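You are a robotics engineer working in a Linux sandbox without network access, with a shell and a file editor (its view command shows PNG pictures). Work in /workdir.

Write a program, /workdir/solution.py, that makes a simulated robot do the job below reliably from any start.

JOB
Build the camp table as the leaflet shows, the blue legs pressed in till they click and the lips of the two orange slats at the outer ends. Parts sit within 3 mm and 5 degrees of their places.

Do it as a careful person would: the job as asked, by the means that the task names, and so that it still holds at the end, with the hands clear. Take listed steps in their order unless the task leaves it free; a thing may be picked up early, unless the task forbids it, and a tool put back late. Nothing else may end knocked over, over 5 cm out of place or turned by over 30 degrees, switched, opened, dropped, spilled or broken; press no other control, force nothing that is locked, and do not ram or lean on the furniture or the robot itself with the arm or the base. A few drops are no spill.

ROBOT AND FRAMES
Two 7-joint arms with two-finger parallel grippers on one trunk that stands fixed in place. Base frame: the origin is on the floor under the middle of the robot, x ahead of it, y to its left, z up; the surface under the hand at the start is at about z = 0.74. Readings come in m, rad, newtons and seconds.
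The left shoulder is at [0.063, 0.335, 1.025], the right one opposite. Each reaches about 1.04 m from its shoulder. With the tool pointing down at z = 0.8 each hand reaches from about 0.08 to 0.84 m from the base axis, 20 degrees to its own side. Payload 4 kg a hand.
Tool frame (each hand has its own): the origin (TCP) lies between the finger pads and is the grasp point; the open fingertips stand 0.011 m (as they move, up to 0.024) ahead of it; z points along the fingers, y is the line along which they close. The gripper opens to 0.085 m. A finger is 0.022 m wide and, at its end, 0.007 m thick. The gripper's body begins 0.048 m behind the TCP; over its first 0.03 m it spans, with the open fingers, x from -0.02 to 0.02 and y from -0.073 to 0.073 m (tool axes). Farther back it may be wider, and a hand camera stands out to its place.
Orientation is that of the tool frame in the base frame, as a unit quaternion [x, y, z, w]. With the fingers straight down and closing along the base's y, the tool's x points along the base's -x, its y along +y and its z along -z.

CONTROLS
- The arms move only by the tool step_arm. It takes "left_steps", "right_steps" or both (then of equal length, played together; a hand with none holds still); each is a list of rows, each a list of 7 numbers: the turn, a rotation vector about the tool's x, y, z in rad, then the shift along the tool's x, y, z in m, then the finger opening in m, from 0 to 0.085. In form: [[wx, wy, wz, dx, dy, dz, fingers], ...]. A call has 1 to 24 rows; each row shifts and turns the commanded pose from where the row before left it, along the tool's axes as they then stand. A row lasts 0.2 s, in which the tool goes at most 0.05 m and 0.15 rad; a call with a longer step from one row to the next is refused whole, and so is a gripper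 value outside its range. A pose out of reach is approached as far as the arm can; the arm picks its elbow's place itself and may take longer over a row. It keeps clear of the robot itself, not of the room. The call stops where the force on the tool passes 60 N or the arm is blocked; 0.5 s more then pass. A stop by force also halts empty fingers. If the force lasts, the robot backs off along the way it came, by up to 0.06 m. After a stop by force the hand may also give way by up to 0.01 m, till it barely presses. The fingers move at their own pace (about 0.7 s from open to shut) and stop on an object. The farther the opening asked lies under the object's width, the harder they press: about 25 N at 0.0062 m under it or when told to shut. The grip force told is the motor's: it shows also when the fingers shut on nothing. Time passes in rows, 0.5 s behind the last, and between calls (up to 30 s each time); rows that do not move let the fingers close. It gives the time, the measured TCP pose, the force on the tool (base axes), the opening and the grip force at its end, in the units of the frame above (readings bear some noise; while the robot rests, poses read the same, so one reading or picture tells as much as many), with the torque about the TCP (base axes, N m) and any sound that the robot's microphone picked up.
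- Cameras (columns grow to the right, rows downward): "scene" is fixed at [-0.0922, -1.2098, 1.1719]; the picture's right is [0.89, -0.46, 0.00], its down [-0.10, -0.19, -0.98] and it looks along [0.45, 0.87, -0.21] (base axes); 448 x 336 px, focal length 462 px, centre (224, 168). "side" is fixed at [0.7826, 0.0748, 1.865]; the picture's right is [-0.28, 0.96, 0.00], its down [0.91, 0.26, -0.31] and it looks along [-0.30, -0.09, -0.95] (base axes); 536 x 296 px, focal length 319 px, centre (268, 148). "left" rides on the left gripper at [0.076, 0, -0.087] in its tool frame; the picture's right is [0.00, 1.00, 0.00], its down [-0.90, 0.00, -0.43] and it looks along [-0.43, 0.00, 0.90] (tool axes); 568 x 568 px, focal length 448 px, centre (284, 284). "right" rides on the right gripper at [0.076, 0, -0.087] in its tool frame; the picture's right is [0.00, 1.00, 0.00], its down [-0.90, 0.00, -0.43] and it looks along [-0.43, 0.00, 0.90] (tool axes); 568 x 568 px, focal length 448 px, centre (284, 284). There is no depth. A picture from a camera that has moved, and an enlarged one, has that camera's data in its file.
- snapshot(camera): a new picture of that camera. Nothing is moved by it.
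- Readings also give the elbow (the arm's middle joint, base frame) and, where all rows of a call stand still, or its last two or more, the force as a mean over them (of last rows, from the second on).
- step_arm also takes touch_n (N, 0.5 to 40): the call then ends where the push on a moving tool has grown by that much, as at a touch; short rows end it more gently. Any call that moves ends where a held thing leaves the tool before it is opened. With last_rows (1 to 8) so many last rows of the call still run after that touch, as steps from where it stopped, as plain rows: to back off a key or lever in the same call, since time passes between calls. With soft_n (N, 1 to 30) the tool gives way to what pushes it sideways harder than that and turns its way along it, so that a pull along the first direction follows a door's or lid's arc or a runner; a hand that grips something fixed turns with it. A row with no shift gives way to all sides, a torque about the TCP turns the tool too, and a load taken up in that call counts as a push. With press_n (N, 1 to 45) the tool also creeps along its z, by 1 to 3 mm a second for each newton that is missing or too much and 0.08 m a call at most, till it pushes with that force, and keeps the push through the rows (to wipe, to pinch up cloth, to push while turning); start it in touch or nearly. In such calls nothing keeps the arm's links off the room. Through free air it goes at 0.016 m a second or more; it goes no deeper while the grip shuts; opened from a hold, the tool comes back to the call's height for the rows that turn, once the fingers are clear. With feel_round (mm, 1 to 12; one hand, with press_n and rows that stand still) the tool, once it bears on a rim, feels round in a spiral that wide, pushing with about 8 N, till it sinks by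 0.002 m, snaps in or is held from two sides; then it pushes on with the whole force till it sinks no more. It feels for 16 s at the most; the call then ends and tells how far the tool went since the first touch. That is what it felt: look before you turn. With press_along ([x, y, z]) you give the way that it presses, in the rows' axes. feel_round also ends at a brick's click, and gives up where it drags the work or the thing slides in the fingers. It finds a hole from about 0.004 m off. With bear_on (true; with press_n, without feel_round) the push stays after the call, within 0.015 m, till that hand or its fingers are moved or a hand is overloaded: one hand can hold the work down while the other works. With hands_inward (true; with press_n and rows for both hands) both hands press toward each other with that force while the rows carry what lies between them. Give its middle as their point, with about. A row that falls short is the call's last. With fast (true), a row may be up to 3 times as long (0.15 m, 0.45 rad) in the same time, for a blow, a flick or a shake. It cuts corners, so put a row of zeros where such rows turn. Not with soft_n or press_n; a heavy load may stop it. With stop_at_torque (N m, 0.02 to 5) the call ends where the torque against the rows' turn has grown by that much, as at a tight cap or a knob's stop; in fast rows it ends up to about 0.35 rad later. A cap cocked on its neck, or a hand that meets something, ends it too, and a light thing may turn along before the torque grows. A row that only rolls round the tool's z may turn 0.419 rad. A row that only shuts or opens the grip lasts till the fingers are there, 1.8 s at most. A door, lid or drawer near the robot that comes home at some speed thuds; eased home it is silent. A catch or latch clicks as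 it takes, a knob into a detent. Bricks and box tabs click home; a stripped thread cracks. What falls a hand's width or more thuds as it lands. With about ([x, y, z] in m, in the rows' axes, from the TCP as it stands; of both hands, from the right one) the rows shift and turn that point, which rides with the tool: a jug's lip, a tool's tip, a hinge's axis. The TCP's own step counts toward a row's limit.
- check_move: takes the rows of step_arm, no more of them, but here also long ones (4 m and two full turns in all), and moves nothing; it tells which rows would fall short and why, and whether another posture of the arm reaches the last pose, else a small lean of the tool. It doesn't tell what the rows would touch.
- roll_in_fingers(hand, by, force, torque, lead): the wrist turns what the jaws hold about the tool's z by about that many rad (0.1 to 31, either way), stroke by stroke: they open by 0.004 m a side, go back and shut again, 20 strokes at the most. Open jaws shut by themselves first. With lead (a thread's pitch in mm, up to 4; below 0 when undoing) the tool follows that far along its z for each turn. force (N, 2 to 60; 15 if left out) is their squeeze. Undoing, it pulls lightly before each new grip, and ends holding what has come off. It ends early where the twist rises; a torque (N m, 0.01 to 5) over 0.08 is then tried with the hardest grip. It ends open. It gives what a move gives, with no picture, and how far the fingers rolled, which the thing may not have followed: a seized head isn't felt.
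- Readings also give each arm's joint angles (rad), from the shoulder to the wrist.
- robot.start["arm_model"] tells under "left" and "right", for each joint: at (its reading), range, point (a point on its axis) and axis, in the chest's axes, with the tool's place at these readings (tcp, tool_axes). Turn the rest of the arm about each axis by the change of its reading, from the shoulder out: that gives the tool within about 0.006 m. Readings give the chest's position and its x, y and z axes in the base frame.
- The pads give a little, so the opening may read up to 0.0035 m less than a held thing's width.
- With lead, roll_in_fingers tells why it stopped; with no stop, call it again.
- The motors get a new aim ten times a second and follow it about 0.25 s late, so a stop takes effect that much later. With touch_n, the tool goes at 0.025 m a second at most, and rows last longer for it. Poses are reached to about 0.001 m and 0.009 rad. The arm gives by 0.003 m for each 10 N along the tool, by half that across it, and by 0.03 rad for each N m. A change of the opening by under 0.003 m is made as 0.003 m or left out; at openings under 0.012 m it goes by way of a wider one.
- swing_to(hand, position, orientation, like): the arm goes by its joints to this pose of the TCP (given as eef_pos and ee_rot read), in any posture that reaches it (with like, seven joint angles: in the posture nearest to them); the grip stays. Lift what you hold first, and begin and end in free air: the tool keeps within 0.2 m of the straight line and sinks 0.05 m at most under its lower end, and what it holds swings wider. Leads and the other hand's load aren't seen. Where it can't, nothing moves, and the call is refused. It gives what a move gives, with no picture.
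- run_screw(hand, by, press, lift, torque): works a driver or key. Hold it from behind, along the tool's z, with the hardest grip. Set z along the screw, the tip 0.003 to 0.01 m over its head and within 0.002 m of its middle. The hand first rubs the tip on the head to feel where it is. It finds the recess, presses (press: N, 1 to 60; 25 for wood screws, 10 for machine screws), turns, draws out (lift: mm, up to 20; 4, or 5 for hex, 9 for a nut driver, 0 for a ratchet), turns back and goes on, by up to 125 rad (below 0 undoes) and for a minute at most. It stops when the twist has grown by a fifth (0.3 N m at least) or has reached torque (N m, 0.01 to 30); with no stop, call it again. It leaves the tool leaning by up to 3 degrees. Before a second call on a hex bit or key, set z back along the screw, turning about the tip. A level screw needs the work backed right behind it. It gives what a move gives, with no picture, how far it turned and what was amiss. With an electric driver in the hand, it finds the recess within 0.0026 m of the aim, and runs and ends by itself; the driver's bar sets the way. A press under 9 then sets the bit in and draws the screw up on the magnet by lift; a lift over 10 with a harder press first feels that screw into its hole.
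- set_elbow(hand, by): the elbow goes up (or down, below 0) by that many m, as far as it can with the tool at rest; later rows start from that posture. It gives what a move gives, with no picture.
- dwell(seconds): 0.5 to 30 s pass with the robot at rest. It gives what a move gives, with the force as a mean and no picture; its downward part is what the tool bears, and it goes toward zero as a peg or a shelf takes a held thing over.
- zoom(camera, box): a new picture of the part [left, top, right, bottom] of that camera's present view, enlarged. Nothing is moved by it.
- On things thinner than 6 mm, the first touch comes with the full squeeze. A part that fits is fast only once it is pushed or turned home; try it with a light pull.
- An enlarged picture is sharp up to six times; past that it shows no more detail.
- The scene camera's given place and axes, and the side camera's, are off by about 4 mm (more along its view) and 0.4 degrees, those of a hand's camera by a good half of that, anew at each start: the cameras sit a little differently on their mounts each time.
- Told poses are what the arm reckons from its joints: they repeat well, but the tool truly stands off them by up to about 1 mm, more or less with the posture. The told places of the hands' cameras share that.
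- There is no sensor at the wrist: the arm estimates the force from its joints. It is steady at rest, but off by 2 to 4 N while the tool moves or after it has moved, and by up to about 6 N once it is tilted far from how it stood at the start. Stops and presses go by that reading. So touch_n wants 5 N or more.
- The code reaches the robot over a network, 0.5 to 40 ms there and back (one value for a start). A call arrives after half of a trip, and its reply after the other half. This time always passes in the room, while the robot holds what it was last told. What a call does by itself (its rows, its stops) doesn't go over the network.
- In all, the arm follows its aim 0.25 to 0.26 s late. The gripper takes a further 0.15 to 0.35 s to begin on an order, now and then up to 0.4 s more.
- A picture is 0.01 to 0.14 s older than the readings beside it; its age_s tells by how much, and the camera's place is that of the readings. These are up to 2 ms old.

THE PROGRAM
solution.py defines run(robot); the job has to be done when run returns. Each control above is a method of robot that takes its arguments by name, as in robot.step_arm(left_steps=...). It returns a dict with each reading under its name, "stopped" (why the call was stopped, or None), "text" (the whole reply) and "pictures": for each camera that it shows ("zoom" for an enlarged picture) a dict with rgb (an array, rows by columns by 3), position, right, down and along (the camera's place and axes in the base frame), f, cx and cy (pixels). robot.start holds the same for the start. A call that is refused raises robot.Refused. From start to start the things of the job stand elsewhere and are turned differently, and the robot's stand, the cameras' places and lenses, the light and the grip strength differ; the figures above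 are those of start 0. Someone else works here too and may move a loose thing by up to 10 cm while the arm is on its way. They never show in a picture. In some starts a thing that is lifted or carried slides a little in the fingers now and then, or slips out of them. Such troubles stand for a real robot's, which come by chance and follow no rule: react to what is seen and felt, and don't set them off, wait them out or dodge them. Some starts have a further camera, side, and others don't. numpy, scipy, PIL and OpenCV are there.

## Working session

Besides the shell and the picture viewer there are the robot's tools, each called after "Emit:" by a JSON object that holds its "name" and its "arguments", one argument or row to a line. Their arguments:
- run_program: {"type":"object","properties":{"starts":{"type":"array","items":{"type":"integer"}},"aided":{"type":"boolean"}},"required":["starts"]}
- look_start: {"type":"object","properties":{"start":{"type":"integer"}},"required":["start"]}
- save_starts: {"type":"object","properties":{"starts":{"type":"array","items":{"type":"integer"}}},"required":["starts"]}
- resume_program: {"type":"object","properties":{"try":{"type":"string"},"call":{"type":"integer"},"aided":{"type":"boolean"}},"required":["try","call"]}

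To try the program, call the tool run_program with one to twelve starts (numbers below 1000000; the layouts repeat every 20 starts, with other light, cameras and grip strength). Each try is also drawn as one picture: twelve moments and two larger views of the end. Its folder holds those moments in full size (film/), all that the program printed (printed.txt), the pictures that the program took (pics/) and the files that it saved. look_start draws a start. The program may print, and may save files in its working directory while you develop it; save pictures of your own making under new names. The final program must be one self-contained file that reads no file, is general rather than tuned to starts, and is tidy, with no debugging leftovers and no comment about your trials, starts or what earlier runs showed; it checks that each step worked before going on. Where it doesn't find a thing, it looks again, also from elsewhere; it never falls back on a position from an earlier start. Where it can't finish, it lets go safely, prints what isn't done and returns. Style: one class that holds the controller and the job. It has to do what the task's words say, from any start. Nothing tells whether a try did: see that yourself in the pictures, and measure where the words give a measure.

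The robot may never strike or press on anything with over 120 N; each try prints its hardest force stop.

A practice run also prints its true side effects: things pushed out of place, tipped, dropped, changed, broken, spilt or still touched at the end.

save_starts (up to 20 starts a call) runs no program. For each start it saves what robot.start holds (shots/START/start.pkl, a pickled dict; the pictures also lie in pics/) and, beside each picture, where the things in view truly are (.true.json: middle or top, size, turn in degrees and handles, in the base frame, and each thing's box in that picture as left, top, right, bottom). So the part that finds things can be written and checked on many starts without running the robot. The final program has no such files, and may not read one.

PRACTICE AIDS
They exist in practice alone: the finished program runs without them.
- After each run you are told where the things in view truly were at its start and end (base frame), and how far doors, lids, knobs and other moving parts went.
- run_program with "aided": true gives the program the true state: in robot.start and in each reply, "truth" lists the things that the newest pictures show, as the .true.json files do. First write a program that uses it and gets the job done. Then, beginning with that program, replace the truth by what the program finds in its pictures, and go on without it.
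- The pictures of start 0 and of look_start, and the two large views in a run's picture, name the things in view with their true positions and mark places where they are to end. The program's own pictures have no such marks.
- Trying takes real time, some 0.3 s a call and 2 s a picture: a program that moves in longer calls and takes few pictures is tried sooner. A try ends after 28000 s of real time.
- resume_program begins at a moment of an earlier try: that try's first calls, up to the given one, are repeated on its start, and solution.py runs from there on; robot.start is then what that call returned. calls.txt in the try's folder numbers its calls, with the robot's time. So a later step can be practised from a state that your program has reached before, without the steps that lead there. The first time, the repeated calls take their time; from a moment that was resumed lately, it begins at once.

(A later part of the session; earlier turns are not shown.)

```bash
cd /workdir; cat src/a_geometry.py src/c_plan.py
```

```text
"""Builds the camp table with two arms, guided by the two hand cameras.

Every part is a small 3-D model whose edges are fitted to the pictures. Poses
are 4 x 4 matrices in the base frame; lengths are in metres.
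"""
import itertools
from contextlib import suppress
from functools import lru_cache
from types import SimpleNamespace

import cv2
import numpy as np
from scipy import ndimage
from scipy.spatial import ConvexHull
from scipy.spatial.transform import Rotation

HANDS = ("left", "right")
SLATS = ("bamboo", "orange")
SPINE, SKIDS, RAILS = ("spine", 0), [("skid", 1), ("skid", -1)], [("rail", -1), ("rail", 1)]
UP = np.array([0.0, 0.0, 1.0])
DEG = np.pi / 180
MM = 0.001

# Measures of the kit.
SKID_AT = 0.105          # skid from the spine's middle
SOCKET_AT = 0.070        # socket from the skid's middle
PEG_PITCH = 0.042
PIN_AT = 0.086           # a leg's pin over its foot
PIN_WIDTH = 0.010
LEG_FOOT = -0.008        # a clicked leg's foot over the skid's axis
RAIL_OVER_FOOT = 0.089   # a seated rail's axis over the leg's foot
SLAT_OVER_RAIL = 0.015
MAT_THICKNESS = 0.015
RACK_HEIGHT = 0.008      # a stored slat's underside over the mat
CUP_HEIGHT = 0.010       # a stored leg's foot over the mat

# How far off its place a part is lined up, and the two strokes that bring it in.
STROKES = {"skid": (0.028, 0.013, 0.017), "leg": (0.026, 0.012, 0.014),
           "rail": (0.023, 0.013, 0.010), "slat": (0.018, 0.0102, 0.0)}
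# How far off (mm) and askew (degrees) a part may look while it can only be in its place.
SLACK = {"spine": ((12, 12, 3.5), 6), "skid": ((4, 24, 3.5), 6), "leg": ((5, 5, 4.5), 4),
         "rail": ((5, 5, 3.5), 2.5), "slat": ((5, 5, 3.5), 3)}


# ---------------------------------------------------------------- poses

def first(items):
    return items[0]


def shift(x=0.0, y=0.0, z=0.0):
    pose = np.eye(4)
    pose[:3, 3] = x, y, z
    return pose


def turn(axis, angle):
    pose = np.eye(4)
    pose[:3, :3] = Rotation.from_euler(axis, angle).as_matrix()
    return pose


def nudge(delta):
    """The pose of a shift and a rotation vector."""
    pose = shift(*delta[:3])
    pose[:3, :3] = Rotation.from_rotvec(delta[3:]).as_matrix()
    return pose


def inverse(pose):
    return np.linalg.inv(pose)


def apply(pose, points):
    return points @ pose[:3, :3].T + pose[:3, 3]


def moved(pose, offset):
    return shift(*offset) @ pose


def unit(vectors):
    return vectors / (np.linalg.norm(vectors, axis=-1, keepdims=True) + 1e-12)


def wrap(angle, period=2 * np.pi):
    return (angle + period / 2) % period - period / 2


def heading(pose):
    return np.arctan2(pose[1, 0], pose[0, 0])


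def distance(a, b):
    return np.linalg.norm(a[:3, 3] - b[:3, 3])


def angle_between(a, b):
    return Rotation.from_matrix(a[:3, :3].T @ b[:3, :3]).magnitude()


def level(pose):
    """The upright frame with the same place and heading."""
    return shift(*pose[:3, 3]) @ turn("z", heading(pose))


def pointing_down(place, yaw, lean=0.0):
    """A tool pose with its camera toward yaw, the fingers leaning that way."""
    return shift(*place) @ turn("z", yaw) @ turn("y", -lean) @ turn("x", np.pi)


# ---------------------------------------------------------------- shapes

def block(x, y, z, paint="plain"):
    """A box, from its (low, high) ranges or half sizes."""
    spans = [np.sort(s) if np.ndim(s) else (-s, s) for s in (x, y, z)]
    corners = np.array(list(itertools.product(*spans))) * MM
    edges = [(a, b) for a, b in itertools.combinations(corners, 2) if np.sum(a != b) == 1]
    return SimpleNamespace(corners=corners, edges=edges, rings=[], cones=[], paint=paint)


def post(x, z, radii, paint="plain"):
    """An upright cylinder or cone."""
    rings = [np.array([x, height, radius]) * MM for height, radius in zip(z, radii)]
    corners = np.vstack([ring_points(ring, 12)[0] for ring in rings])
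    return SimpleNamespace(corners=corners, edges=[], rings=rings, cones=[rings], paint=paint)


def hull(corners, edges=()):
    corners = np.array(corners, float) * MM
    return SimpleNamespace(corners=corners, edges=[corners[list(e)] for e in edges],
                           rings=[], cones=[], paint="plain")


def ring_points(ring, count):
    x, z, radius = ring
    a = (np.arange(count) + 0.5) * 2 * np.pi / count
    zero = np.zeros(count)
    return (np.c_[x + radius * np.cos(a), radius * np.sin(a), zero + z],
            np.c_[-np.sin(a), np.cos(a), zero])


def line_points(a, b, spacing=1.5 * MM, most=40):
    count = int(np.clip(np.linalg.norm(b - a) / spacing, 3, most))
    along = (np.arange(count)[:, None] + 0.5) / count
    return a + along * (b - a), np.tile(unit(b - a), (count, 1))


def skin_points(surface, spacing):
    """Points spread over a convex hull's triangles."""
    points = []
    for a, b, c in surface.points[surface.simplices]:
        n = int(max(np.linalg.norm(d) for d in (a - b, b - c, c - a)) / spacing) + 1
        points += [(i * a + j * b + (n - i - j) * c) / n
                   for i in range(n + 1) for j in range(n + 1 - i)]
    points = np.array(points)
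    return points[np.unique(np.round(points / (0.6 * spacing)), axis=0, return_index=True)[1]]


def make_shape(solids, rims=(), lines=(), spacing=5 * MM):
    """Joins convex solids, the rims of round holes and further lines into a model."""
    hulls = [ConvexHull(s.corners) for s in solids]
    rings = [r for s in solids for r in s.rings] + [np.array(r) * MM for r in rims]
    edges = [e for s in solids for e in s.edges] + [np.array(e) * MM for e in lines]
    samples = [line_points(a, b) for a, b in edges]
    samples += [ring_points(r, int(np.clip(r[2] / (0.25 * MM), 10, 32))) for r in rings]
    samples = samples or [(np.zeros((0, 3)), np.zeros((0, 3)))]
    skins = [skin_points(h, spacing) for h in hulls]
    corners = np.vstack([s.corners for s in solids])
    return SimpleNamespace(
        planes=[np.unique(np.round(h.equations, 6), axis=0) for h in hulls],
        points=np.vstack([p for p, _ in samples]), tangents=np.vstack([t for _, t in samples]),
        cones=[c for s in solids for c in s.cones], corners=corners,
        solids=[s.corners for s in solids],
        skin=np.vstack(skins + [corners]), radius=np.linalg.norm(corners, axis=1).max(),
        paint=np.concatenate([[s.paint] * len(k) for s, k in zip(solids, skins)]))


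def spine_shape():
    solids = [block(24.6, 21.6, 11.6)]
    for side in (-1, 1):
        solids += [block((side * 24.6, side * 94), 8.8, 8.8),
                   block((side * 94, side * 114.5), 6, 6)]
    return make_shape(solids)


def skid_shape():
    solids, rims, mouth = [block(14, 11, 12)], [], []
    for side in (-1, 1):
        solids += [block((side * 14, side * 62), 8.8, (-11.8, 9.8)),
                   post(side * 70, (-12, 12), (12, 12))]
        rims.append((side * 70, 12, 8.5))
        square = [(x, side * 11, z) for x, z in ((-7.5, -7.5), (7.5, -7.5), (7.5, 7.5), (-7.5, 7.5))]
        mouth += [(square[i - 1], square[i]) for i in range(4)]
    return make_shape(solids, rims, mouth)


def leg_shape():
    return make_shape([post(0, (0, 74), (7, 7), "blue"), post(0, (74, 80), (7.5, 7.5)),
                       post(0, (80, 92), (5, 5)), post(0, (92, 97), (5, 2.8))])


def rail_shape():
    solids = [block(146, 9, 9)]
    for x in range(-126, 127, 42):
        solids += [post(x, (9, 16.5), (4.1, 4.1)), post(x, (16.5, 21), (4.1, 2.2))]
    return make_shape(solids, [(x, z, 5.4) for x in (-105, 105) for z in (-9, 9)])


def slat_shape(lip):
    solids = [block(95, 19, 6, "warm")] + [block(95, (14, 19), (6, 15), "warm")] * lip
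    return make_shape(solids, [(x, z, 4.6) for x in (-70, 70) for z in (-6, 6)])


def fingertip(opening):
    """How far the fingertips stand ahead of the TCP."""
    return np.sqrt(0.05715 ** 2 - (opening / 2 - 0.0049) ** 2) - 0.0327


def pads(opening_mm):
    """The two pads with their rounded ends, and those of their edges that show well."""
    h, t = opening_mm / 2, fingertip(opening_mm * MM) / MM
    w, r, rear, end = 10.9, 4.9, t - 37.5, t - 0.2
    corner = [(w - r + r * np.cos(a), end - r + r * np.sin(a)) for a in (0, 0.6, 1.1, np.pi / 2)]
    section = [(side * x, z) for side in (-1, 1) for x, z in [(w, rear)] + corner]
    solids, lines = [], []
    for side in (-1, 1):
        face, rubber, back = side * h, side * (h + 1.5), side * (h + 6.6)
        solids.append(hull([(x, y, z) for x, z in section for y in (face, back)]))
        lines += [((x, y, rear), (x, y, end - r))
                  for x, y in ((-w, face), (w, face), (w, rubber), (w, back))]
        lines += [((r - w, face, end), (w - r, face, end)), ((-w, face, rear), (w, face, rear))]
        lines += [((x, face, z), (x, back, z)) for x, z in ((w, rear), corner[1])]
    return solids, lines


def fingers(opening_mm):
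    h, t = opening_mm / 2, fingertip(opening_mm * MM) / MM
    sections = [(11, [(h + 6, t - 4), (h + 13.2, t - 7), (h + 13.2, t - 24), (h + 6, t - 24)]),
                (11, [(h + 6, t - 24), (h + 13.2, t - 24), (h + 20, t - 40), (h + 6, t - 40)]),
                (14, [(h, t - 37), (h + 19, t - 32), (h + 30, t - 47), (h + 2, t - 66)]),
                (20, [(h + 1, t - 52), (h + 26, t - 42), (62 + h / 4, -70), (62 + h / 4, -97),
                      (min(h + 1, 20), -97)])]
    return pads(opening_mm)[0] + [
        hull([(x, side * y, z) for x in (-half_width, half_width) for y, z in section])
        for side in (-1, 1) for half_width, section in sections]


def pads_shape(opening_mm):
    solids, lines = pads(opening_mm)
    return make_shape(solids, lines=lines)


@lru_cache(maxsize=None)
def fingers_shape(opening_mm):
    return make_shape(fingers(opening_mm), spacing=50 * MM)


@lru_cache(maxsize=None)
def hand_shape(opening_mm):
    """The gripper with its camera and wrist, in the tool's frame."""
    return make_shape(fingers(opening_mm) + [
        block(20, 40, (-100, -48)), block((-55, 40), 38, (-125, -85)),
        block((40, 98), 14, (-122, -85)), block((-40, 78), 46, (-180, -125)),
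        block(44, 44, (-310, -180))], spacing=7 * MM)


SHAPES = {"spine": spine_shape(), "skid": skid_shape(), "leg": leg_shape(), "rail": rail_shape(),
          "bamboo": slat_shape(lip=False), "orange": slat_shape(lip=True)}
LEG_TOP = make_shape([post(0, (72, 97), (9, 7))], spacing=40 * MM)
MOUTHS = make_shape([hull(block(82, 12, 12).corners / MM)], [(-70, 12, 8.5), (70, 12, 8.5)], spacing=40 * MM)
LEAFLET = make_shape(
    [hull([(x, y, z) for y in (-210, 210) for x, z in ((0, 4), (150, 266), (192, 0))],
          [(0, 1), (3, 4), (0, 3), (1, 4)])], spacing=40 * MM)
MAT = make_shape([block(165, 440, (-MAT_THICKNESS / MM, 0))], spacing=1)
RACK = make_shape([block(53, 24, (0, 8))], spacing=40 * MM)
CUP = make_shape([block(28, 22, (0, 10)), post(0, (10, 28), (12, 12))], spacing=40 * MM)
SITE = make_shape([block(148, 82, (-12, 125))], spacing=20 * MM)


def body(shape, pose):
    return SimpleNamespace(shape=shape, pose=pose)


def new_part(kind, pose):
    return SimpleNamespace(kind=kind, shape=SHAPES[kind], pose=pose, pressed=False)


def skin_of(thing):
    return apply(thing.pose, thing.shape.skin)


def stands(part):
    return part.kind == "leg" and part.pose[2, 2] > 0.8


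def among(thing, things):
    return any(thing is other for other in things)


def solids_of(thing):
    """The planes of a body's convex solids, and where each solid's planes begin."""
    groups = thing.shape.planes
    return np.vstack(groups) @ inverse(thing.pose), np.cumsum([0] + [len(g) for g in groups[:-1]])


def gaps(points, solids):
    """Lower bounds of the points' distances from the solids."""
    planes, starts = solids
    depth = points @ planes[:, :3].T + planes[:, 3]
    return np.maximum.reduceat(depth, starts, axis=1).min(axis=1)


def clearance(points, things, beyond=0.04):
    """How far the points stay from the things, told up to a limit."""
    least = beyond
    for thing in things:
        near, corners = points, apply(thing.pose, thing.shape.corners)
        for axis in (2, 1, 0):
            along, span = near[:, axis], corners[:, axis]
            near = near[(along > span.min() - least) & (along < span.max() + least)]
        if len(near):
            least = min(least, gaps(near, solids_of(thing)).min())
        if least <= 0:
            break
    return least


def hidden(points, eye, solids):
    """Which points the solids hide from the eye."""
    planes, starts = solids
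    here = points @ planes[:, :3].T + planes[:, 3] + 0.3 * MM
    there = planes[:, :3] @ eye + planes[:, 3] + 0.3 * MM
    cross = here / (here - there + 1e-12)
    enter = np.where(here > 0, np.where(there > 0, 2.0, cross), 0.0)
    leave = np.where((here <= 0) & (there > 0), cross, 1.0)
    return (np.maximum.reduceat(enter, starts, axis=1)
            < np.minimum.reduceat(leave, starts, axis=1)).any(axis=1)


# ---------------------------------------------------------------- reach and grasps

UPPER_ARM, FOREARM, WRIST_TO_TCP = 0.421, 0.314, 0.3095
NEAREST, FARTHEST = 0.262, 0.722     # from shoulder to wrist
HALF_TURN = turn("z", np.pi)
QUARTER_ROLLS = [turn("x", quarters * np.pi / 2) for quarters in (1, 2, 3)]
# The turns of a part that are easily taken for one another.
RIVALS = {"orange": [HALF_TURN], "spine": QUARTER_ROLLS[:1], "skid": QUARTER_ROLLS[::2], "rail": QUARTER_ROLLS}


def wrist(tool):
    return tool[:3, 3] - WRIST_TO_TCP * tool[:3, 2]


def strain(shoulder, tool):
    """How awkward a tool pose is for an arm with its elbow up; infinite out of reach."""
    to_wrist = wrist(tool) - shoulder
    span, off_trunk = np.linalg.norm(to_wrist), np.hypot(*wrist(tool)[:2])
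    if not NEAREST <= span <= FARTHEST + 0.006 or to_wrist[0] < 0.1 or off_trunk < 0.23:
        return np.inf
    out = to_wrist / span
    ahead = (span ** 2 + FOREARM ** 2 - UPPER_ARM ** 2) / (2 * span * FOREARM)
    forearm = ahead * out - np.sqrt(1 - ahead ** 2) * unit(UP - out[2] * out)
    bend = np.arccos(forearm @ tool[:3, 2])
    roll = abs(np.arctan2(forearm @ tool[:3, 1], forearm @ tool[:3, 0]))
    if not 0.25 < bend < 1.95 or roll > 2.98:
        return np.inf
    return (0.2 * roll + 3 * ramp(roll, 2.4, 3.0) + 2 * ramp(span, 0.68, 0.73)
            + 2 * ramp(span, 0.29, 0.25) + 2 * ramp(bend, 0.5, 0.25) + ramp(bend, 1.75, 1.95)
            + 2 * ramp(off_trunk, 0.29, 0.23))


def within_reach(shoulder, tool):
    """The pose, shifted level toward or away from the shoulder as far as the arm needs."""
    to_wrist = wrist(tool) - shoulder
    flat = np.hypot(*to_wrist[:2])
    limits = np.sqrt(np.maximum(np.array([NEAREST + 0.01, FARTHEST]) ** 2 - to_wrist[2] ** 2, 0.02))
    return moved(tool, (*(to_wrist[:2] * (np.clip(flat, *limits) / flat - 1)), 0))


def between(shoulder, start, goal, step, turn_step=0.13):
    """Poses from start to goal; the hand turns the way that keeps the wrist off its stop."""
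    def split(tool):
        axis = np.cross(tool[:3, 2], UP)
        swing = unit(axis) * np.arctan2(np.linalg.norm(axis), -tool[2, 2])
        upright = nudge([0, 0, 0, *-swing]) @ tool
        bearing = np.arctan2(*(wrist(tool) - shoulder)[1::-1])
        return np.r_[tool[:3, 3], swing, bearing + wrap(heading(upright) - bearing)]

    a, b = split(start), split(goal)
    if angle_between(start, goal) < 0.3:
        b[6] = a[6] + wrap(b[6] - a[6])
    change = b - a
    count = int(max(np.linalg.norm(change[:3]) / step,
                    (np.linalg.norm(change[3:6]) + abs(change[6])) / turn_step)) + 1
    poses = []
    for c in a + change * np.arange(1, count + 1)[:, None] / count:
        poses.append(shift(*c[:3]) @ nudge([0, 0, 0, *c[3:6]]) @ pointing_down((0, 0, 0), c[6]))
    return poses


def grasp(tool, width, cost, spare=0.020, askew=np.eye(4)):
    """A way to hold a part, in the part's frame.

    The hand comes to the approach pose with that opening; a part met askew
    rolls square to the pads as they shut, and the tool pose is how it is then held.
    """
    return SimpleNamespace(tool=tool, approach=askew @ tool, width=width, opening=width + spare, cost=cost)


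def bar_grasps(frame, places, leans, rolls=(0,), spares=(20, 8)):
    """Grasps across a bar along the frame's x; places are (x, width, depth under the axis, cost)."""
    found = []
    for (x, width, depth, cost), lean, yaw in itertools.product(places, leans, (0, np.pi)):
        tip, angle = fingertip(width * MM), lean * DEG
        lowest = (tip - 5.1 * MM) * np.cos(angle) + 6 * MM * abs(np.sin(angle)) + 4.9 * MM
        tool = pointing_down((-(tip - 8 * MM) * np.sin(angle), 0, lowest - depth * MM), 0, angle)
        tool = frame @ shift(x * MM) @ turn("z", yaw) @ tool
        found += [grasp(tool, width * MM, cost + abs(lean) / 25 + abs(roll) / 5 + 16 / spare - 0.8,
                        spare * MM, frame @ turn("x", roll * DEG) @ inverse(frame))
                  for roll in rolls for spare in spares]
    return found


def side_toward(direction):
    """How many quarter turns about a part's long axis lead from its top to that direction."""
    return int(np.round(np.arctan2(-direction[1], direction[2]) / (np.pi / 2))) % 4


def wrong_side(kind, direction):
    """Tells if that direction, in a part's axes, is not one that may be up in the table."""
    return kind != "leg" and side_toward(direction) not in ((0, 2) if kind in ("spine", "bamboo") else (0,))


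@lru_cache(maxsize=None)
def grasps_from(kind, quarters, cramped=False):
    """The grasps of a long part from the side that is up after so many quarter turns."""
    frame, sideways, leans = turn("x", quarters * np.pi / 2), quarters % 2, (0, -15, 15, -30, 30, -42, 42)
    if kind == "spine":
        places = [(0, 24 if sideways else 44, 8, 0)] + [(x, 18, 7, 1.5) for x in (-60, -42, 42, 60)]
    elif kind == "skid":
        places = [(x, 22 if sideways else 18, 8, abs(x) / 40) for x in (-42, -32, 32, 42)]
    elif kind == "rail":
        places = [(x, 18, 6.5, (x / 50) ** 2) for x in range(-84, 85, 21) if x % 42 or not sideways]
    elif kind == "orange" and quarters == 3:
        places, frame = [(x, 21, -6, abs(x) / 40) for x in (-40, 0, 40)], shift(z=0.0045) @ frame
    elif sideways:
        places = [(x, 12, 0, abs(x) / 40) for x in (-40, 0, 40)]
    else:
        places, leans = [(x, 38, 1, abs(x) / 20) for x in (-40, -20, 0, 20, 40)], (0, -12, 12)
    if not cramped:
        return bar_grasps(frame, places, leans)
    if kind not in SLATS:
        places += [(x, width, depth - less, cost + less / 2) for x, width, depth, cost in places for less in (9, 11.5)
                   if depth - less > -4]
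    rolls = (0, -5, 5) if kind in SLATS and not sideways else (0, -5, 5, -11, 11)
    return bar_grasps(frame, places, leans, rolls, (20, 8, 4.5)) + peg_grasps(quarters) * (kind == "rail")


def peg_grasps(quarters):
    """Grasps of a rail by two of its pegs, which need no room beside its bar."""
    places = {0: [(0, 50, -11.5, 3)], 2: []}.get(quarters, [(21.5 + out, 50, 6, 3 + 0.7 * out) for out in (0, 1.5, 3)])
    across = turn("x", quarters * np.pi / 2) @ turn("z", np.pi / 2 if quarters == 1 else -np.pi / 2)
    return [way for x in (-63, -21, 21, 63)
            for way in bar_grasps(shift(x * MM) @ across, [(*p[:3], p[3] + abs(x) / 40) for p in places],
                                  (0, -8, 8, -15, 15, -22, 22), spares=(20,))]


@lru_cache(maxsize=None)
def leg_grasps(standing, cramped):
    if standing:
        return [grasp(pointing_down((0, 0, 0.059), yaw * DEG, lean * DEG), 0.014, abs(lean) / 15)
                for yaw in range(0, 360, 30) for lean in (0, -12, 12, -24, 24, 36)]
    frame, spares = turn("y", -np.pi / 2), (20, 8, 4.5)
    places = [(x, 14, depth, abs(x - 40) / 20 + (4.5 - depth) / 2)
              for x in ((3, 15, 30, 45, 60, 72) if cramped else (10, 25, 40, 55)) for depth in (4.5, 2)]
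    if cramped:
        return bar_grasps(frame, places, (0, -20, 20, -40, 40), (0, -18, 18, -36, 36), spares[1:])
    steep = bar_grasps(frame, [(55, 14, 4.5, 0), (45, 14, 4.5, 0.5)], (-55, -45, -37, 37, 45, 55), spares=spares)
    return [g for g in steep if g.tool[2, 2] < 0] + bar_grasps(frame, places, (0, -20, 20), spares=spares)


def grasps_of(part, cramped=False):
    if part.kind == "leg":
        return leg_grasps(stands(part), cramped)
    return grasps_from(part.kind, side_toward(part.pose[2]), cramped)


def alike(kind):
    """The turns of a part that leave it looking the same."""
    if kind == "leg":
        return [turn("z", yaw * DEG) for yaw in range(0, 360, 30)]
    if kind == "orange":
        return [np.eye(4)]
    rolls = (0, np.pi) if kind in ("spine", "bamboo") else (0,)
    return [turn("x", roll) @ flip for roll in rolls for flip in (np.eye(4), HALF_TURN)]


def ways_to_lie(kind):
    """A part's turns in which it can lie along x."""
    if kind == "leg":
        return [flip @ shift(-0.037) @ turn("y", np.pi / 2) for flip in (np.eye(4), HALF_TURN)]
    rolls = {"spine": (0, 1), "bamboo": (0, 1), "skid": (0, 1, 3)}.get(kind, (0, 1, 2, 3))
    flips = (np.eye(4), HALF_TURN) if kind == "orange" else (np.eye(4),)
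    return [flip @ turn("x", roll * np.pi / 2) for roll in rolls for flip in flips]


def spanning(a, b):
    """The upright frame midway between two points, its x from a to b."""
    return shift(*(a + b) / 2) @ turn("z", np.arctan2(*(b - a)[1::-1]))


def long_axis(kind, pose):
    return pose[:3, 2 if kind == "leg" else 0]


def misfit(kind, pose, goal):
    """A part's shift from its goal in the goal's axes, and its turn from it."""
    offset = (inverse(goal) @ pose)[:3, 3]
    if kind == "leg":
        return offset, np.arccos(min(1.0, pose[:3, 2] @ goal[:3, 2]))
    return offset, min(angle_between(pose @ same, goal) for same in alike(kind))


def parents(key):
    """The slots whose parts carry the part of this slot."""
    kind, index = key
    if kind == "spine":
        return []
    if kind == "skid":
        return [("spine", 0)]
    if kind == "leg":
        return [("skid", index[0])]
    if kind == "rail":
        return [("leg", (side, index)) for side in (-1, 1)]
    return [("rail", -1), ("rail", 1)]
```

```bash
cd /workdir; cat src/b_vision.py; cat devtail.py; cat devdrop.py; cat lg.sh mk.sh mkd.sh
```

```text
# ---------------------------------------------------------------- pictures

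def blurred(image, sigma):
    return cv2.GaussianBlur(image, (0, 0), sigma)


def camera_pose(picture):
    pose = shift(*picture["position"])
    axes = np.array([picture[k] for k in ("right", "down", "along")], float).T
    pose[:3, :3] = Rotation.from_matrix(axes).as_matrix()
    return pose


def ramp(values, low, high):
    return np.clip((values - low) / (high - low), 0, 1)


def find_edges(rgb):
    """The colour gradients, their noise floor, and the sharp edges as doubled angles."""
    smooth = blurred(rgb, 0.8)
    gx, gy = (cv2.Sobel(smooth, cv2.CV_32F, dx, 1 - dx, scale=1 / 8) for dx in (1, 0))
    cos, sin = (gx * gx - gy * gy).mean(axis=2), (2 * gx * gy).mean(axis=2)
    slope = np.hypot(cos, sin) ** 0.5
    floor = 1.5 * np.median(slope) + 0.012 * blurred(rgb.mean(axis=2), 3) + 0.05
    ridge = np.maximum(slope - blurred(slope, 2.5), 0)
    strength = ridge ** 2 / (ridge ** 2 + floor ** 2) / (slope ** 2 + 1e-6)
    return gx, gy, floor, np.dstack([cos * strength, sin * strength])


def tones(rgb):
    """The logarithms of red and green, and how warm and how greenish each pixel is."""
    red, green, blue = np.moveaxis(np.log(blurred(np.float32(rgb), 1.0) + 4), 2, 0)
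    return red, green, red - blue, green - (red + blue) / 2


def colour_cast(pictures):
    """A camera's excess of warmth and of green, going by the mat: the coolest green that abounds."""
    _, green, warmth, tint = tones(np.vstack([picture["rgb"] for picture in pictures]))
    mat = (tint > 0.045) & (tint < 0.16) & (green > np.log(70)) & (green < np.log(235))
    counts, bounds = np.histogram(warmth[mat], np.arange(-0.6, 0.2, 0.02))
    mat &= np.abs(warmth - bounds[np.argmax(counts > 0.4 * counts.max()) + 1]) < 0.08
    return (np.median(warmth[mat]) + 0.10, np.median(tint[mat]) - 0.10) if mat.mean() > 0.02 else (0, 0)


def find_paints(rgb, cast):
    """How well each pixel suits each colour."""
    red, green, warmth, tint = tones(rgb)
    glare = ramp(red, np.log(239), np.log(256))
    warmth, tint = warmth - (1 - glare) * cast[0], tint - (1 - glare) * cast[1]
    warm, cold = ramp(warmth + 0.04 * glare, 0.08, 0.20), ramp(warmth, -0.15, -0.32)
    greenish = ramp(tint, 0.025, 0.065)
    orange = ramp(tint / np.maximum(warmth, 0.1), 0.14, 0.05)
    white = 0.7 * ramp(green, np.log(230), np.log(250)) * glare
    return {"plain": (1 - warm) * (1 - greenish), "mat": (1 - warm) * greenish * (1 - glare),
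            "blue": cold, "warm": np.maximum(warm, white), "orange": np.maximum(warm * orange, white),
            "bamboo": np.maximum(warm * (1 - orange), white)}


def packed(image):
    """The image in fixed point, to save memory; sample() reads it."""
    return np.round(np.atleast_3d(image) * np.float32(256)).astype(np.int16)


def sample(image, pixels):
    """Bilinear values of a packed image at a two-dimensional array of pixels."""
    values = cv2.remap(image, pixels.astype(np.float32), None, cv2.INTER_LINEAR)
    return values * np.float32(1 / 256)


def make_view(picture, pose, cover=(), cast=(0, 0)):
    """Prepares a picture taken from the camera pose; cover is what rides in front of it."""
    rgb = np.asarray(picture["rgb"], np.float32)
    gx, gy, floor, edges = map(packed, find_edges(rgb))
    return SimpleNamespace(
        rgb=rgb.astype(np.uint8), pose=pose, eye=pose[:3, 3], f=picture["f"], cover=list(cover),
        centre=np.array([picture["cx"], picture["cy"]]) - 0.5, size=np.array(rgb.shape[1::-1]),
        gradients=(gx, gy), floor=floor, edges={0: edges},
        paints={name: packed(paint) for name, paint in find_paints(rgb, cast).items()})


def edge_field(view, sigma):
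    """Edge strength times the doubled edge angle's cosine and sine, spread by sigma."""
    if sigma not in view.edges:
        view.edges[sigma] = packed(blurred(view.edges[0] * np.float32(max(1.0, 0.85 * sigma) / 256), sigma))
    return view.edges[sigma]


def project(view, points):
    local = (points - view.eye) @ view.pose[:3, :3]
    depth = np.maximum(local[..., 2], 1e-3)
    return local[..., :2] / depth[..., None] * view.f + view.centre, depth


def inside(view, pixels, margin=3):
    return ((pixels >= margin) & (pixels < view.size - 1 - margin)).all(axis=-1)


def edge_points(thing, eye):
    """Points and tangents of a body's edges, with the outlines of its round solids."""
    shape = thing.shape
    samples = [(shape.points, shape.tangents)]
    seen_from = apply(inverse(thing.pose), eye)
    for (x, z0, r0), (_, z1, r1) in shape.cones:
        dx, dy = seen_from[0] - x, seen_from[1]
        ratio = (r0 + (r1 - r0) * (seen_from[2] - z0) / (z1 - z0)) / (np.hypot(dx, dy) + 1e-9)
        for side in (-1, 1) if abs(ratio) < 1 else ():
            a = np.arctan2(dy, dx) + side * np.arccos(ratio)
            ends = [np.array([x + r * np.cos(a), r * np.sin(a), z]) for z, r in ((z0, r0), (z1, r1))]
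            samples.append(line_points(*ends))
    return (apply(thing.pose, np.vstack([p for p, _ in samples])),
            np.vstack([t for _, t in samples]) @ thing.pose[:3, :3].T)


def in_sight(view, points, blockers):
    pixels = project(view, points)[0]
    seen = inside(view, pixels)
    for blocker in blockers:
        corners = project(view, apply(blocker.pose, blocker.shape.corners))[0]
        behind = seen & ((pixels > corners.min(axis=0)) & (pixels < corners.max(axis=0))).all(axis=1)
        if behind.any():
            seen[behind] = ~hidden(points[behind], view.eye, solids_of(blocker))
    return seen


def trace_of(view, points, frame):
    """The points' pixels, and how these move with the points and with the frame."""
    pixels, depth = project(view, points)
    axes = view.pose[:3, :3].T
    lens = (view.f * axes[None, :2] - (pixels - view.centre)[:, :, None] * axes[2]) / depth[:, None, None]
    lever = points - frame[:3, 3]
    motion = np.stack([np.broadcast_to(a, lever.shape) for a in frame[:3, :3].T]
                      + [np.cross(a, lever) for a in frame[:3, :3].T], axis=2)
    return SimpleNamespace(view=view, pixels=pixels, lens=lens, motion=lens @ motion)


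def outline(view, bodies, others, frame):
    """The trace of the bodies' visible edges, with their normals in the picture."""
    points, tangents = map(np.vstack, zip(*(edge_points(b, view.eye) for b in bodies)))
    seen = in_sight(view, points, [*bodies, *others, *view.cover])
    seen &= np.linalg.norm(np.cross(unit(points - view.eye), tangents), axis=1) > 0.25
    trace = trace_of(view, points[seen], frame)
    trace.normals = unit(np.einsum("nij,nj->ni", trace.lens, tangents[seen]))[:, ::-1] * (1, -1)
    return trace


def blue_trace(view, leg, others, frame):
    """A trace across the ends and sides of a leg's blue body; its signs tell where it should be blue."""
    marks = np.array([(7, 0, z) for z in np.r_[-22.5:23:3, 60.5:82:3]]
                     + [(0, y, z) for y in (-10, -4.5, 4.5, 10) for z in range(7, 70, 12)])
    facing = unit(apply(inverse(leg.pose), view.eye) * (1, 1, 0))
    points = apply(leg.pose, marks * MM @ [facing, np.cross(UP, facing), UP])
    trace = trace_of(view, points, frame)
    blue = (np.abs(marks[:, 1:] - (0, 37)) < (7, 37)).all(axis=1)
    trace.signs = np.where(blue, 1, -1) * in_sight(view, points, [*others, *view.cover])
    return trace


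def trial_pixels(trace, deltas):
    return trace.pixels + (deltas @ trace.motion.reshape(-1, 6).T).reshape(len(deltas), -1, 2)


def edge_agreement(trace, deltas, sigma):
    """Summed edge strength under an outline, for each trial motion."""
    field = sample(edge_field(trace.view, sigma), trial_pixels(trace, deltas))
    nx, ny = trace.normals.T.astype(np.float32)
    return np.clip(field[..., 0] * (nx * nx - ny * ny) + field[..., 1] * (2 * nx * ny), 0, 1).sum(axis=1)


def edge_offsets(trace, reach):
    """How far along each normal the nearest clear edge lies, and how clear it is."""
    steps = np.arange(-reach - 0.5, reach + 0.6, 0.5)
    pixels = trace.pixels[:, None] + steps[:, None] * trace.normals[:, None]
    gx, gy = (sample(gradient, pixels) for gradient in trace.view.gradients)
    nx, ny = (n[:, None, None] for n in trace.normals.T)
    across = np.sqrt(((gx * nx + gy * ny) ** 2).mean(axis=2))
    along = np.sqrt(((gx * ny - gy * nx) ** 2).mean(axis=2))
    floor = 1.5 * sample(trace.view.floor, trace.pixels[:, None])
    middle, before, after = across[:, 1:-1], across[:, :-2], across[:, 2:]
    clear = np.maximum(middle - along[:, 1:-1], 0) ** 2
    clear = clear / (clear + floor ** 2) * ((middle >= before) & (middle > after))
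    offset = steps[1:-1] + 0.25 * (after - before) / np.maximum(2 * middle - before - after, 1e-6)
    best = np.argmax(clear * np.exp(-0.5 * (steps[1:-1] / reach) ** 2), axis=1)
    rows = np.arange(len(best))
    return np.clip(offset[rows, best], -reach, reach), clear[rows, best]


def fit(bodies, views, spread, frame, others=(), bare_leg=False):
    """Finds the rigid motion that lays the bodies' edges on those in the views.

    spread gives the doubt about shift (mm) and turn (degrees) along the frame's
    axes. A bare leg is also held to its blue colour. The result has the motion,
    the share of edge points that found an edge, their number, and that share
    among the edges that run across the frame's x.
    """
    spread = np.maximum(spread, 1e-3) * np.repeat([MM, DEG], 3)
    prior = np.diag(spread ** -2.0)
    random = np.random.default_rng(0)

    def motion(delta):
        return frame @ nudge(delta) @ inverse(frame)

    def traces(delta):
        placed = [body(b.shape, motion(delta) @ b.pose) for b in bodies]
        found = [outline(v, placed, others, frame @ shift(*delta[:3])) for v in views]
        return [t for t in found if len(t.pixels) >= 8]

    def across(found):
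        return np.vstack([np.einsum("ni,nij->nj", t.normals, t.motion) for t in found])

    best, elite = np.zeros(6), np.zeros((1, 6))
    found = traces(best)
    if not found:
        return SimpleNamespace(motion=np.eye(4), share=0.0, count=0, cross_share=0.0)
    blues = [blue_trace(view, bodies[0], others, frame) for view in views if bare_leg]
    doubt = np.sqrt(np.mean((across(found) * spread) ** 2) * 6)
    levels = [s for s in (6, 4, 2.5, 1.5) if s < 0.45 * doubt] + [1.0, 0.7]
    for index, sigma in enumerate(levels):
        slopes = across(found)
        scatter = np.linalg.inv(prior * 2 + slopes.T @ slopes / len(slopes) / (0.7 * sigma) ** 2)
        for repeat in range(2):
            if index == repeat == 0:
                trials = random.normal(size=(1500, 6)) * spread
            else:
                trials = (elite[random.integers(len(elite), size=300)]
                          + random.normal(size=(300, 6)) @ np.linalg.cholesky(scatter).T)
            trials = np.vstack([elite, trials])
            score = sum(edge_agreement(t, trials - best, sigma) for t in found) / len(slopes)
            score += 0.04 / len(views) * sum(sample(t.view.paints["blue"], trial_pixels(t, trials)) @ t.signs
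                                             for t in blues)
            score -= 0.002 * ((trials / spread) ** 2).sum(axis=1)
            elite = trials[np.argsort(-score)[:max(6, 24 - 6 * index)]]
        best = elite[0]
        found = traces(best) or found
    for reach in (2.5, 2.0, 1.5):
        slopes = across(found)
        offset, clear = map(np.concatenate, zip(*(edge_offsets(t, reach) for t in found)))
        step = np.zeros(6)
        for _ in range(4):
            weight = 0.5 * clear / (1 + ((offset - slopes @ step) / 0.7) ** 2)
            step = np.linalg.solve(prior + (slopes.T * weight) @ slopes,
                                   (slopes.T * weight) @ offset - prior @ best)
        hits = clear * np.exp(-0.5 * (offset - slopes @ step) ** 2)
        best = best + step
        found = traces(best) or found
    return SimpleNamespace(motion=motion(best), share=hits.mean(), count=len(hits),
                           cross_share=np.average(hits, weights=slopes[:, 0] ** 2 + 1e-9))


def paint_share(part, views, others=(), paint=None):
    """The share of a part's visible surface that shows its colour, or that paint."""
    skin = part.shape.skin[:len(part.shape.paint):2]
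    within = skin * (0.97, 0.7, 0.8)
    if part.kind == "leg":
        skin = skin[(skin[:, 2] > 0.025) & (skin[:, 2] < 0.07)]
        within, others = skin * (0.4, 0.4, 1), [*others, body(LEG_TOP, part.pose)]
    skin, within, values = apply(part.pose, skin), apply(part.pose, within), []
    for view in views:
        seen = in_sight(view, skin, [part]) & in_sight(view, within, [*others, *view.cover])
        if seen.any():
            pixels = project(view, within[seen])[0]
            values.append(sample(view.paints[paint or part.shape.paint[0]], pixels[:, None]).ravel())
    return float(np.concatenate(values).mean()) if values else 0.0


# ---------------------------------------------------------------- searching

CELL = 3 * MM
CLEARLY_SEEN, FAINTLY_SEEN = 70, 20     # weights of evidence for a part


def uncovered(view, blockers):
    """A mask of the pixels that neither the fingers nor the blockers take up."""
    mask = np.ones(view.size[::-1], np.uint8)
    for thing in [*view.cover, *blockers]:
        for corners in thing.shape.solids:
            pixels, depth = project(view, apply(thing.pose, corners))
            if depth.min() > 0.01:
                cv2.fillConvexPoly(mask, cv2.convexHull(np.round(pixels).astype(np.int32)), 0)
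    return cv2.erode(mask, np.ones((5, 5), np.uint8))


def make_chart(views, area, height, blockers=()):
    """Paints and edges of all views, laid on the level plane at that height.

    area is (x0, x1, y0, y1); rows run along y and columns along x.
    """
    size = [int((high - low) / CELL) for low, high in (area[:2], area[2:])]
    x, y = np.meshgrid(*(low + (np.arange(2 * n) - 0.5) * CELL / 2 for low, n in zip(area[::2], size)))
    total, layers = 1e-3, {}
    for view in views:
        pixels = project(view, np.dstack([x, y, np.full_like(x, height)]))[0].astype(np.float32)
        weight = sample(packed(uncovered(view, blockers)), pixels) * inside(view, pixels)
        rgb = cv2.remap(np.float32(view.rgb), pixels, None, cv2.INTER_LINEAR, borderMode=cv2.BORDER_REFLECT)
        cos, sin = np.moveaxis(find_edges(rgb)[3], 2, 0)
        values = {name: sample(view.paints[name], pixels) for name in ("plain", "mat", "warm")}
        for name, value in {**values, "cos": cos, "sin": sin}.items():
            layers[name] = layers.get(name, 0) + value * weight
        total = total + weight
    layers = {name: cv2.resize((layer / total).astype(np.float32), size, interpolation=cv2.INTER_AREA)
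              for name, layer in layers.items()}
    return SimpleNamespace(layers=layers, origin=np.array(area[::2]))


def stencil(boxes, rings=(), around=8, contrast=1.0):
    """Sample points (mm) of a plan view: weights for the paint, and edges with directions."""
    boxes = np.array(boxes, float)
    low, high = boxes[:, ::2].min(axis=0) - around, boxes[:, 1::2].max(axis=0) + around
    grid = np.stack(np.meshgrid(*map(np.arange, low, high + 1, (2, 2))), axis=2).reshape(-1, 2)
    outside = np.maximum(boxes[:, ::2] - grid[:, None], grid[:, None] - boxes[:, 1::2]).max(axis=2).min(axis=1)
    within, beside = outside < -1, (outside > 2) & (outside <= around)
    samples = [ring_points((x, 0, radius), 24) for x, radius in rings]
    for x0, x1, y0, y1 in boxes:
        corners = np.array([(x0, y0, 0), (x1, y0, 0), (x1, y1, 0), (x0, y1, 0)])
        samples += [line_points(corners[i - 1], corners[i], 1.0, 60) for i in range(4)]
    tangents = np.vstack([t for _, t in samples])
    return SimpleNamespace(
        area=grid * MM, weights=within / within.sum() - contrast * beside / beside.sum(),
        edge=np.vstack([p for p, _ in samples])[:, :2] * MM,
        normals=np.arctan2(tangents[:, 0], -tangents[:, 1]))


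SLAT_STENCIL = stencil([(-95, 95, -19, 19)], [(-70, 4.6), (70, 4.6)], contrast=0.3)
STENCILS = {
    "spine": (stencil([(-114, -25, -9, 9), (-25, 25, -19, 19), (25, 114, -9, 9)]), "plain"),
    "skid": (stencil([(-82, 82, -10, 10)], [(-70, 8.5), (70, 8.5)], around=12), "plain"),
    "rail": (stencil([(-146, 146, -9, 9)], around=12), "plain"),
    "bamboo": (SLAT_STENCIL, "warm"), "orange": (SLAT_STENCIL, "warm"),
    "slat on edge": (stencil([(-95, 95, -6, 6)], around=20, contrast=0.3), "warm"),
    "mat": (stencil([(-165, 165, -440, 440)], around=20), "mat"),
    "leaflet": (stencil([(0, 30, -210, 210)], around=14, contrast=1.5), "plain")}


def splat(points, weights, yaw):
    half = int(np.linalg.norm(points, axis=1).max() / CELL) + 1
    cells = np.round(points @ turn("z", yaw)[:2, :2].T / CELL).astype(int) + half
    kernel = np.zeros((2 * half + 1, 2 * half + 1), np.float32)
    np.add.at(kernel, (cells[:, 1], cells[:, 0]), weights)
    return kernel


def peaks(score, count, least):
    rows, columns = np.nonzero((score == ndimage.maximum_filter(score, 9)) & (score > least))
    order = np.argsort(-score[rows, columns])[:count]
    return zip(rows[order], columns[order])


def match(chart, kind, count, yaws=np.arange(-90, 90, 3) * DEG):
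    """The likeliest (x, y, yaw) of a lying thing of that kind."""
    shape, paint = STENCILS[kind]
    layers = [chart.layers[paint]] + [blurred(chart.layers[k], 0.7) for k in ("cos", "sin")]
    scores = []
    for yaw in yaws:
        doubled = 2 * (shape.normals + yaw)
        kernels = [splat(shape.area, shape.weights, yaw)]
        kernels += [splat(shape.edge, 4 * f(doubled) / len(doubled), yaw) for f in (np.cos, np.sin)]
        scores.append(sum(cv2.filter2D(layer, -1, kernel, borderType=cv2.BORDER_CONSTANT)
                          for layer, kernel in zip(layers, kernels)))
    best, score = np.argmax(scores, axis=0), np.max(scores, axis=0)
    return [(*(chart.origin + CELL * np.array([column, row])), yaws[best[row, column]])
            for row, column in peaks(score, count, 0.5)]


def match_standing(views, area, foot, blockers, count):
    """The likeliest (x, y) of upright legs whose feet are at that height."""
    x, y = np.meshgrid(np.arange(*area[:2], CELL), np.arange(*area[2:], CELL))
    total, votes = 0.0, 0.5
    for view in views:
        mask = uncovered(view, blockers)
        for height in np.arange(0.03, 0.095, 0.01):
            pixels = project(view, np.dstack([x, y, np.full_like(x, foot + height)]))[0]
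            shown = view.paints["plain"] // 2 + view.paints["blue"] * (height < 0.074)
            total = total + sample(shown * mask[..., None], pixels)
            votes = votes + sample(packed(mask), pixels)
    score = blurred(total / votes, 1.0)
    return [(x[cell], y[cell]) for cell in peaks(score, count, 0.45)]


def match_fallen(views, area, floor, known, count):
    """The likeliest middles and directions of the blue bodies of legs that lie or lean anywhere."""
    maps = [(view.paints["blue"][..., 0] / np.float32(256) - 0.3) * uncovered(view, known) for view in views]
    maps = [packed(blurred(blue, 2.5)) for blue in maps]
    marks = np.array([*itertools.product(range(-33, 34, 11), (-11, -3.5, 3.5, 11)), (-48, 0), (48, 0)])
    signs = np.where((np.abs(marks) < (37, 7)).all(axis=1), 1, -0.7)

    def fitness(view, blue):
        across = np.cross(trials[:, 3:], unit(trials[:, :3] - view.eye))
        points = trials[:, None, :3] + marks * MM @ np.stack([trials[:, 3:], unit(across)], axis=1)
        return np.linalg.norm(across, axis=1) * (sample(blue, project(view, points)[0]) @ signs)

    x, y = np.meshgrid(np.arange(*area[:2], CELL), np.arange(*area[2:], CELL))
    heights = np.arange(0.0, 0.15, 0.01)
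    volume = np.array([(1 - z) * sum(sample(blue, project(view, np.dstack([x, y, np.full_like(x, floor + z)]))[0])
                                     for view, blue in zip(views, maps)) for z in heights])
    random, found = np.random.default_rng(0), []
    for cell in peaks(volume.max(axis=0), count, 0.4):
        elite = np.array([[x[cell], y[cell], floor + heights[np.argmax(volume[:, *cell])], 0, 0, 0]])
        for scatter in (1, 0.6, 0.4, 0.25, 0.15, 0.1, 0.05):
            trials = elite[random.integers(len(elite), size=1500)]
            trials += scatter * random.normal(size=trials.shape) * np.repeat([0.015, 0.7], 3)
            trials[:, 3:] = unit(trials[:, 3:])
            low = trials[:, 2] - 0.037 * np.abs(trials[:, 5]) - floor
            score = sum(map(fitness, views, maps)) - 10 * low + 1000 * np.minimum(low + 0.01, 0)
            elite = trials[np.argsort(-score)[:int(5 + 40 * scatter)]]
        if all(np.linalg.norm(elite[0, :3] - middle) > 0.01 for middle, _ in found):
            found.append((elite[0, :3], elite[0, 3:]))
    return found


def overlap(part, other):
    """The share of a part's core that lies in or close to another part."""
    core = part.shape.skin * ((0.5, 0.5, 1) if part.kind == "leg" else (1, 0.7, 0.3))
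    return np.mean(gaps(apply(part.pose, core), solids_of(other)) < 2 * MM)


def distance_map(free):
    return cv2.distanceTransform(free.astype(np.uint8), cv2.DIST_L2, 5) * CELL


# ---- dev only
import pickle, time, traceback
np.set_printoptions(suppress=True, linewidth=250, precision=1)
DEV = SimpleNamespace(n=0, depth=0, file=None, rec=[], t0=time.time(), b=None, quiet=0)
def log(*a):
    print('%4d %s' % (DEV.n, ' ' * DEV.depth), *a, file=DEV.file, flush=True)
def ps(p):
    r = Rotation.from_matrix(p[:3, :3]).as_euler('xyz', degrees=True)
    return '[%.1f %.1f %.1f|%.1f %.1f %.1f]' % (*p[:3, 3] * 1000, *r)
def brief(x):
    if isinstance(x, np.ndarray): return ps(x) if x.shape == (4, 4) else str(x * 1000)
    if isinstance(x, SimpleNamespace):
        if hasattr(x, 'kind'): return x.kind + ps(x.pose)
        if hasattr(x, 'way'): return 'plan(%s %.1f %s)' % (getattr(x, 'hand', 'over'), x.cost, brief(x.way))
        if hasattr(x, 'opening'): return 'way' + ps(x.tool) + '%.0f' % (x.opening * 1000)
        return '.'
    if isinstance(x, (list, tuple)):
        return '%d items' % len(x) if isinstance(x, list) else '(' + ','.join(map(brief, x)) + ')'
    return '%.4g' % x if isinstance(x, float) else str(x)
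class Rec:
    def __init__(s, r):
        s.r = r; s.start = r.start; s.Refused = r.Refused
        DEV.rec.append(('start', {}, {k: v for k, v in r.start.items() if k != 'pictures'}))
    def __getattr__(s, name):
        def f(**k):
            try: r = getattr(s.r, name)(**k)
            except s.Refused as e:
                DEV.rec.append((name, k, str(e))); log('REFUSED', name, e); raise
            DEV.n += 1
            DEV.rec.append((name, k, {a: v for a, v in r.items() if a != 'pictures'}))
            if name in ('set_elbow', 'swing_to'): log(name, np.array(r[k['hand'] + '_joint angles']).round(2).tolist(), k['hand'], np.array(r[k['hand'] + '_elbow']) * 1000)
            if name != 'set_elbow' and 'out of reach' in r.get('text', ''): log('SHORT', r['text'].split('arm can:')[1].split('\n')[0][:100])
            if name != 'snapshot':
                for h in HANDS:
                    if h + '_steps' in k or k.get('hand') == h:
                        p = shift(*r[h + '_eef_pos']); p[:3, :3] = Rotation.from_quat(r[h + '_ee_rot']).as_matrix()
                        log('>', h[0], len(k.get(h + '_steps', [])), ps(p), 'F', np.array(r[h + '_contact_force']), 'w %.1f' % (r[h + '_opening'] * 1000), 'q7 %.2f' % r[h + '_joint angles'][6], (r['stopped'] or '')[8:70], r.get('heard') or '')
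            else: log('> pic', k['camera'])
            return r
        return f
def traced(name):
    m = getattr(TableBuilder, name)
    def f(self, *a, **k):
        log(name, *map(brief, a), '' if name != 'fill' else 't=%.0f clock=%.0f' % (time.time() - DEV.t0, self.reading['clock'])); DEV.depth += 1
        try: r = m(self, *a, **k)
        except Setback as e:
            log('SETBACK', e) if not hasattr(e, 'told') else None; e.told = 1; raise
        finally: DEV.depth -= 1
        if r is not None and not isinstance(r, list): log(name, '=', brief(r))
        if name in ('explore', 'review'):
            log('   ', ' '.join(brief(p) for p in self.loose(*self.KIT)), 'missing', [k for k in self.KIT if self.missing(k)])
            log('    mat', ps(self.mat.pose), [ps(f.pose) for f in self.fixtures if f.shape is LEAFLET])
        return r
    setattr(TableBuilder, name, f)
for _n in 'explore review fill take set_down lay_aside shift_aside hand_over insert line_up feed bear_down press_home confirm square_up let_go withdraw inspect take_stock find_parts check_built check_loose finish_started regrasp shove follow_up'.split():
    if hasattr(TableBuilder, _n): traced(_n)
_measure = TableBuilder.measure
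def measure_(self, things, views, *a, **k):
    r = _measure(self, things, views, *a, **k)
    d = (r.poses[0] - things[0].pose)[:3, 3] * 1000
    log('fit' if not DEV.quiet else 'sfit', things[0].kind + ('+%d' % (len(things) - 1) if len(things) > 1 else ''), 'v%d' % len(views), ps(r.poses[0]), 'd', d, '%.1f' % np.degrees(angle_between(r.poses[0], things[0].pose)), 'n%d s%.2f x%.2f' % (r.count, r.share, r.cross_share), '' if r.good else 'BAD')
    if hasattr(DEV, 'hook'): DEV.hook(self, things, views, r)
    return r
TableBuilder.measure = measure_
_weigh = TableBuilder.weigh
def weigh_(self, *a):
    DEV.quiet = 1; w = _weigh(self, *a); DEV.quiet = 0
    if w: log('weight %.0f' % w, brief(a[0]))
    return w
TableBuilder.weigh = weigh_
def run(robot, name='log.txt'):
    DEV.file = open(name, 'w')
    try:
        DEV.b = TableBuilder(Rec(robot)); DEV.b.build()
    except Exception:
        log(traceback.format_exc().replace('\n', '\n%d ' % DEV.n)); print(traceback.format_exc()[-600:])
    finally:
        log('END t=%.0f' % (time.time() - DEV.t0))
        if name == 'log.txt': pickle.dump(DEV.rec, open('rec.pkl', 'wb'))
_way_out = TableBuilder.way_out
def way_out_(self, hand):
    t = time.time(); r = _way_out(self, hand)
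    if len(r) > 1: log('WAYOUT', np.array(r).ravel() * 1000, 't%.1f' % (time.time() - t))
    return r
TableBuilder.way_out = way_out_
# ---- dev only: lets parts fall on purpose, to exercise the recovery
DROP = SimpleNamespace(rng=None, armed=None, done=0, most=5, chance={}, seen=set())
_line_up = TableBuilder.line_up
def line_up_(self, hand, key, *a):
    if DROP.rng is None:
        DROP.rng = np.random.default_rng(int(np.asarray(self.robot.start['pictures']['scene']['rgb']).sum()) if 'pictures' in self.robot.start else 0)
        DROP.chance = CHANCES[DROP.rng.integers(len(CHANCES))]
    if key not in DROP.seen:
        DROP.seen.add(key)
        if DROP.done < DROP.most and DROP.rng.random() < DROP.chance.get(key[0], 0):
            DROP.armed = hand; DROP.done += 1
    return _line_up(self, hand, key, *a)
TableBuilder.line_up = line_up_
_play = TableBuilder.play
def play_(self, paths, **guard):
    hand = DROP.armed
    if hand in paths and self.held[hand] and len(paths[hand]) > 4:
        DROP.armed = None; path = paths[hand]; j = int(DROP.rng.integers(0, min(len(path), 23))); aim = self.aim[hand]; rows = []
        for i, pose in enumerate((path + [path[-1]] * 3)[:min(j + 2, 24)]):
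            step, aim = inverse(aim) @ pose, pose
            rows.append([*Rotation.from_matrix(step[:3, :3]).as_rotvec(), *step[:3, 3], self.held[hand].width + 0.008 if i >= j else 0.0])
        log('DROP', self.held[hand].kind, 'row', j, 'of', len(path))
        self.robot.step_arm(**{hand + '_steps': np.array(rows).tolist()})
        self.robot.step_arm(**{hand + '_steps': [[0, 0, 0, 0, 0, 0, self.held[hand].width + 0.008]]})
        self.reading = self.robot.step_arm(**{hand + '_steps': [[0.0] * 7]})
        self.aim[hand] = self.tool(hand); self.settle(1.0)
        return False
    return _play(self, paths, **guard)
TableBuilder.play = play_
CHANCES = [dict(leg=.8, rail=.5, bamboo=.4, orange=.5), dict(skid=.4, rail=.6, bamboo=.5, orange=.7), dict(bamboo=.6, orange=1)]
#!/bin/bash
# lg.sh RUN from to [grep -v pattern]
d=$(ls -d /workdir/runs/*$1* | tail -1); awk -v a=$2 -v b=$3 '$1+0>=a && $1+0<=b' $d/log.txt | grep -v '> pic' | grep -vE "${4:-zzzz}" | sed -E 's/ +/ /g; s/\[ /[/g; s/-0\.0([] |])/0\1/g; s/\.0([] |])/\1/g' | cut -c1-170
#!/bin/bash
cd /workdir; cat src/*.py devtail.py > solution.py; [ -n "$1" ] && echo "$1" >> solution.py; python -c "import solution"
#!/bin/bash
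cd /workdir; cat src/*.py devtail.py devdrop.py > solution.py; echo 'TableBuilder.PATIENCE = 4' >> solution.py; [ -n "$1" ] && echo "$1" >> solution.py; python -c "import solution"
```

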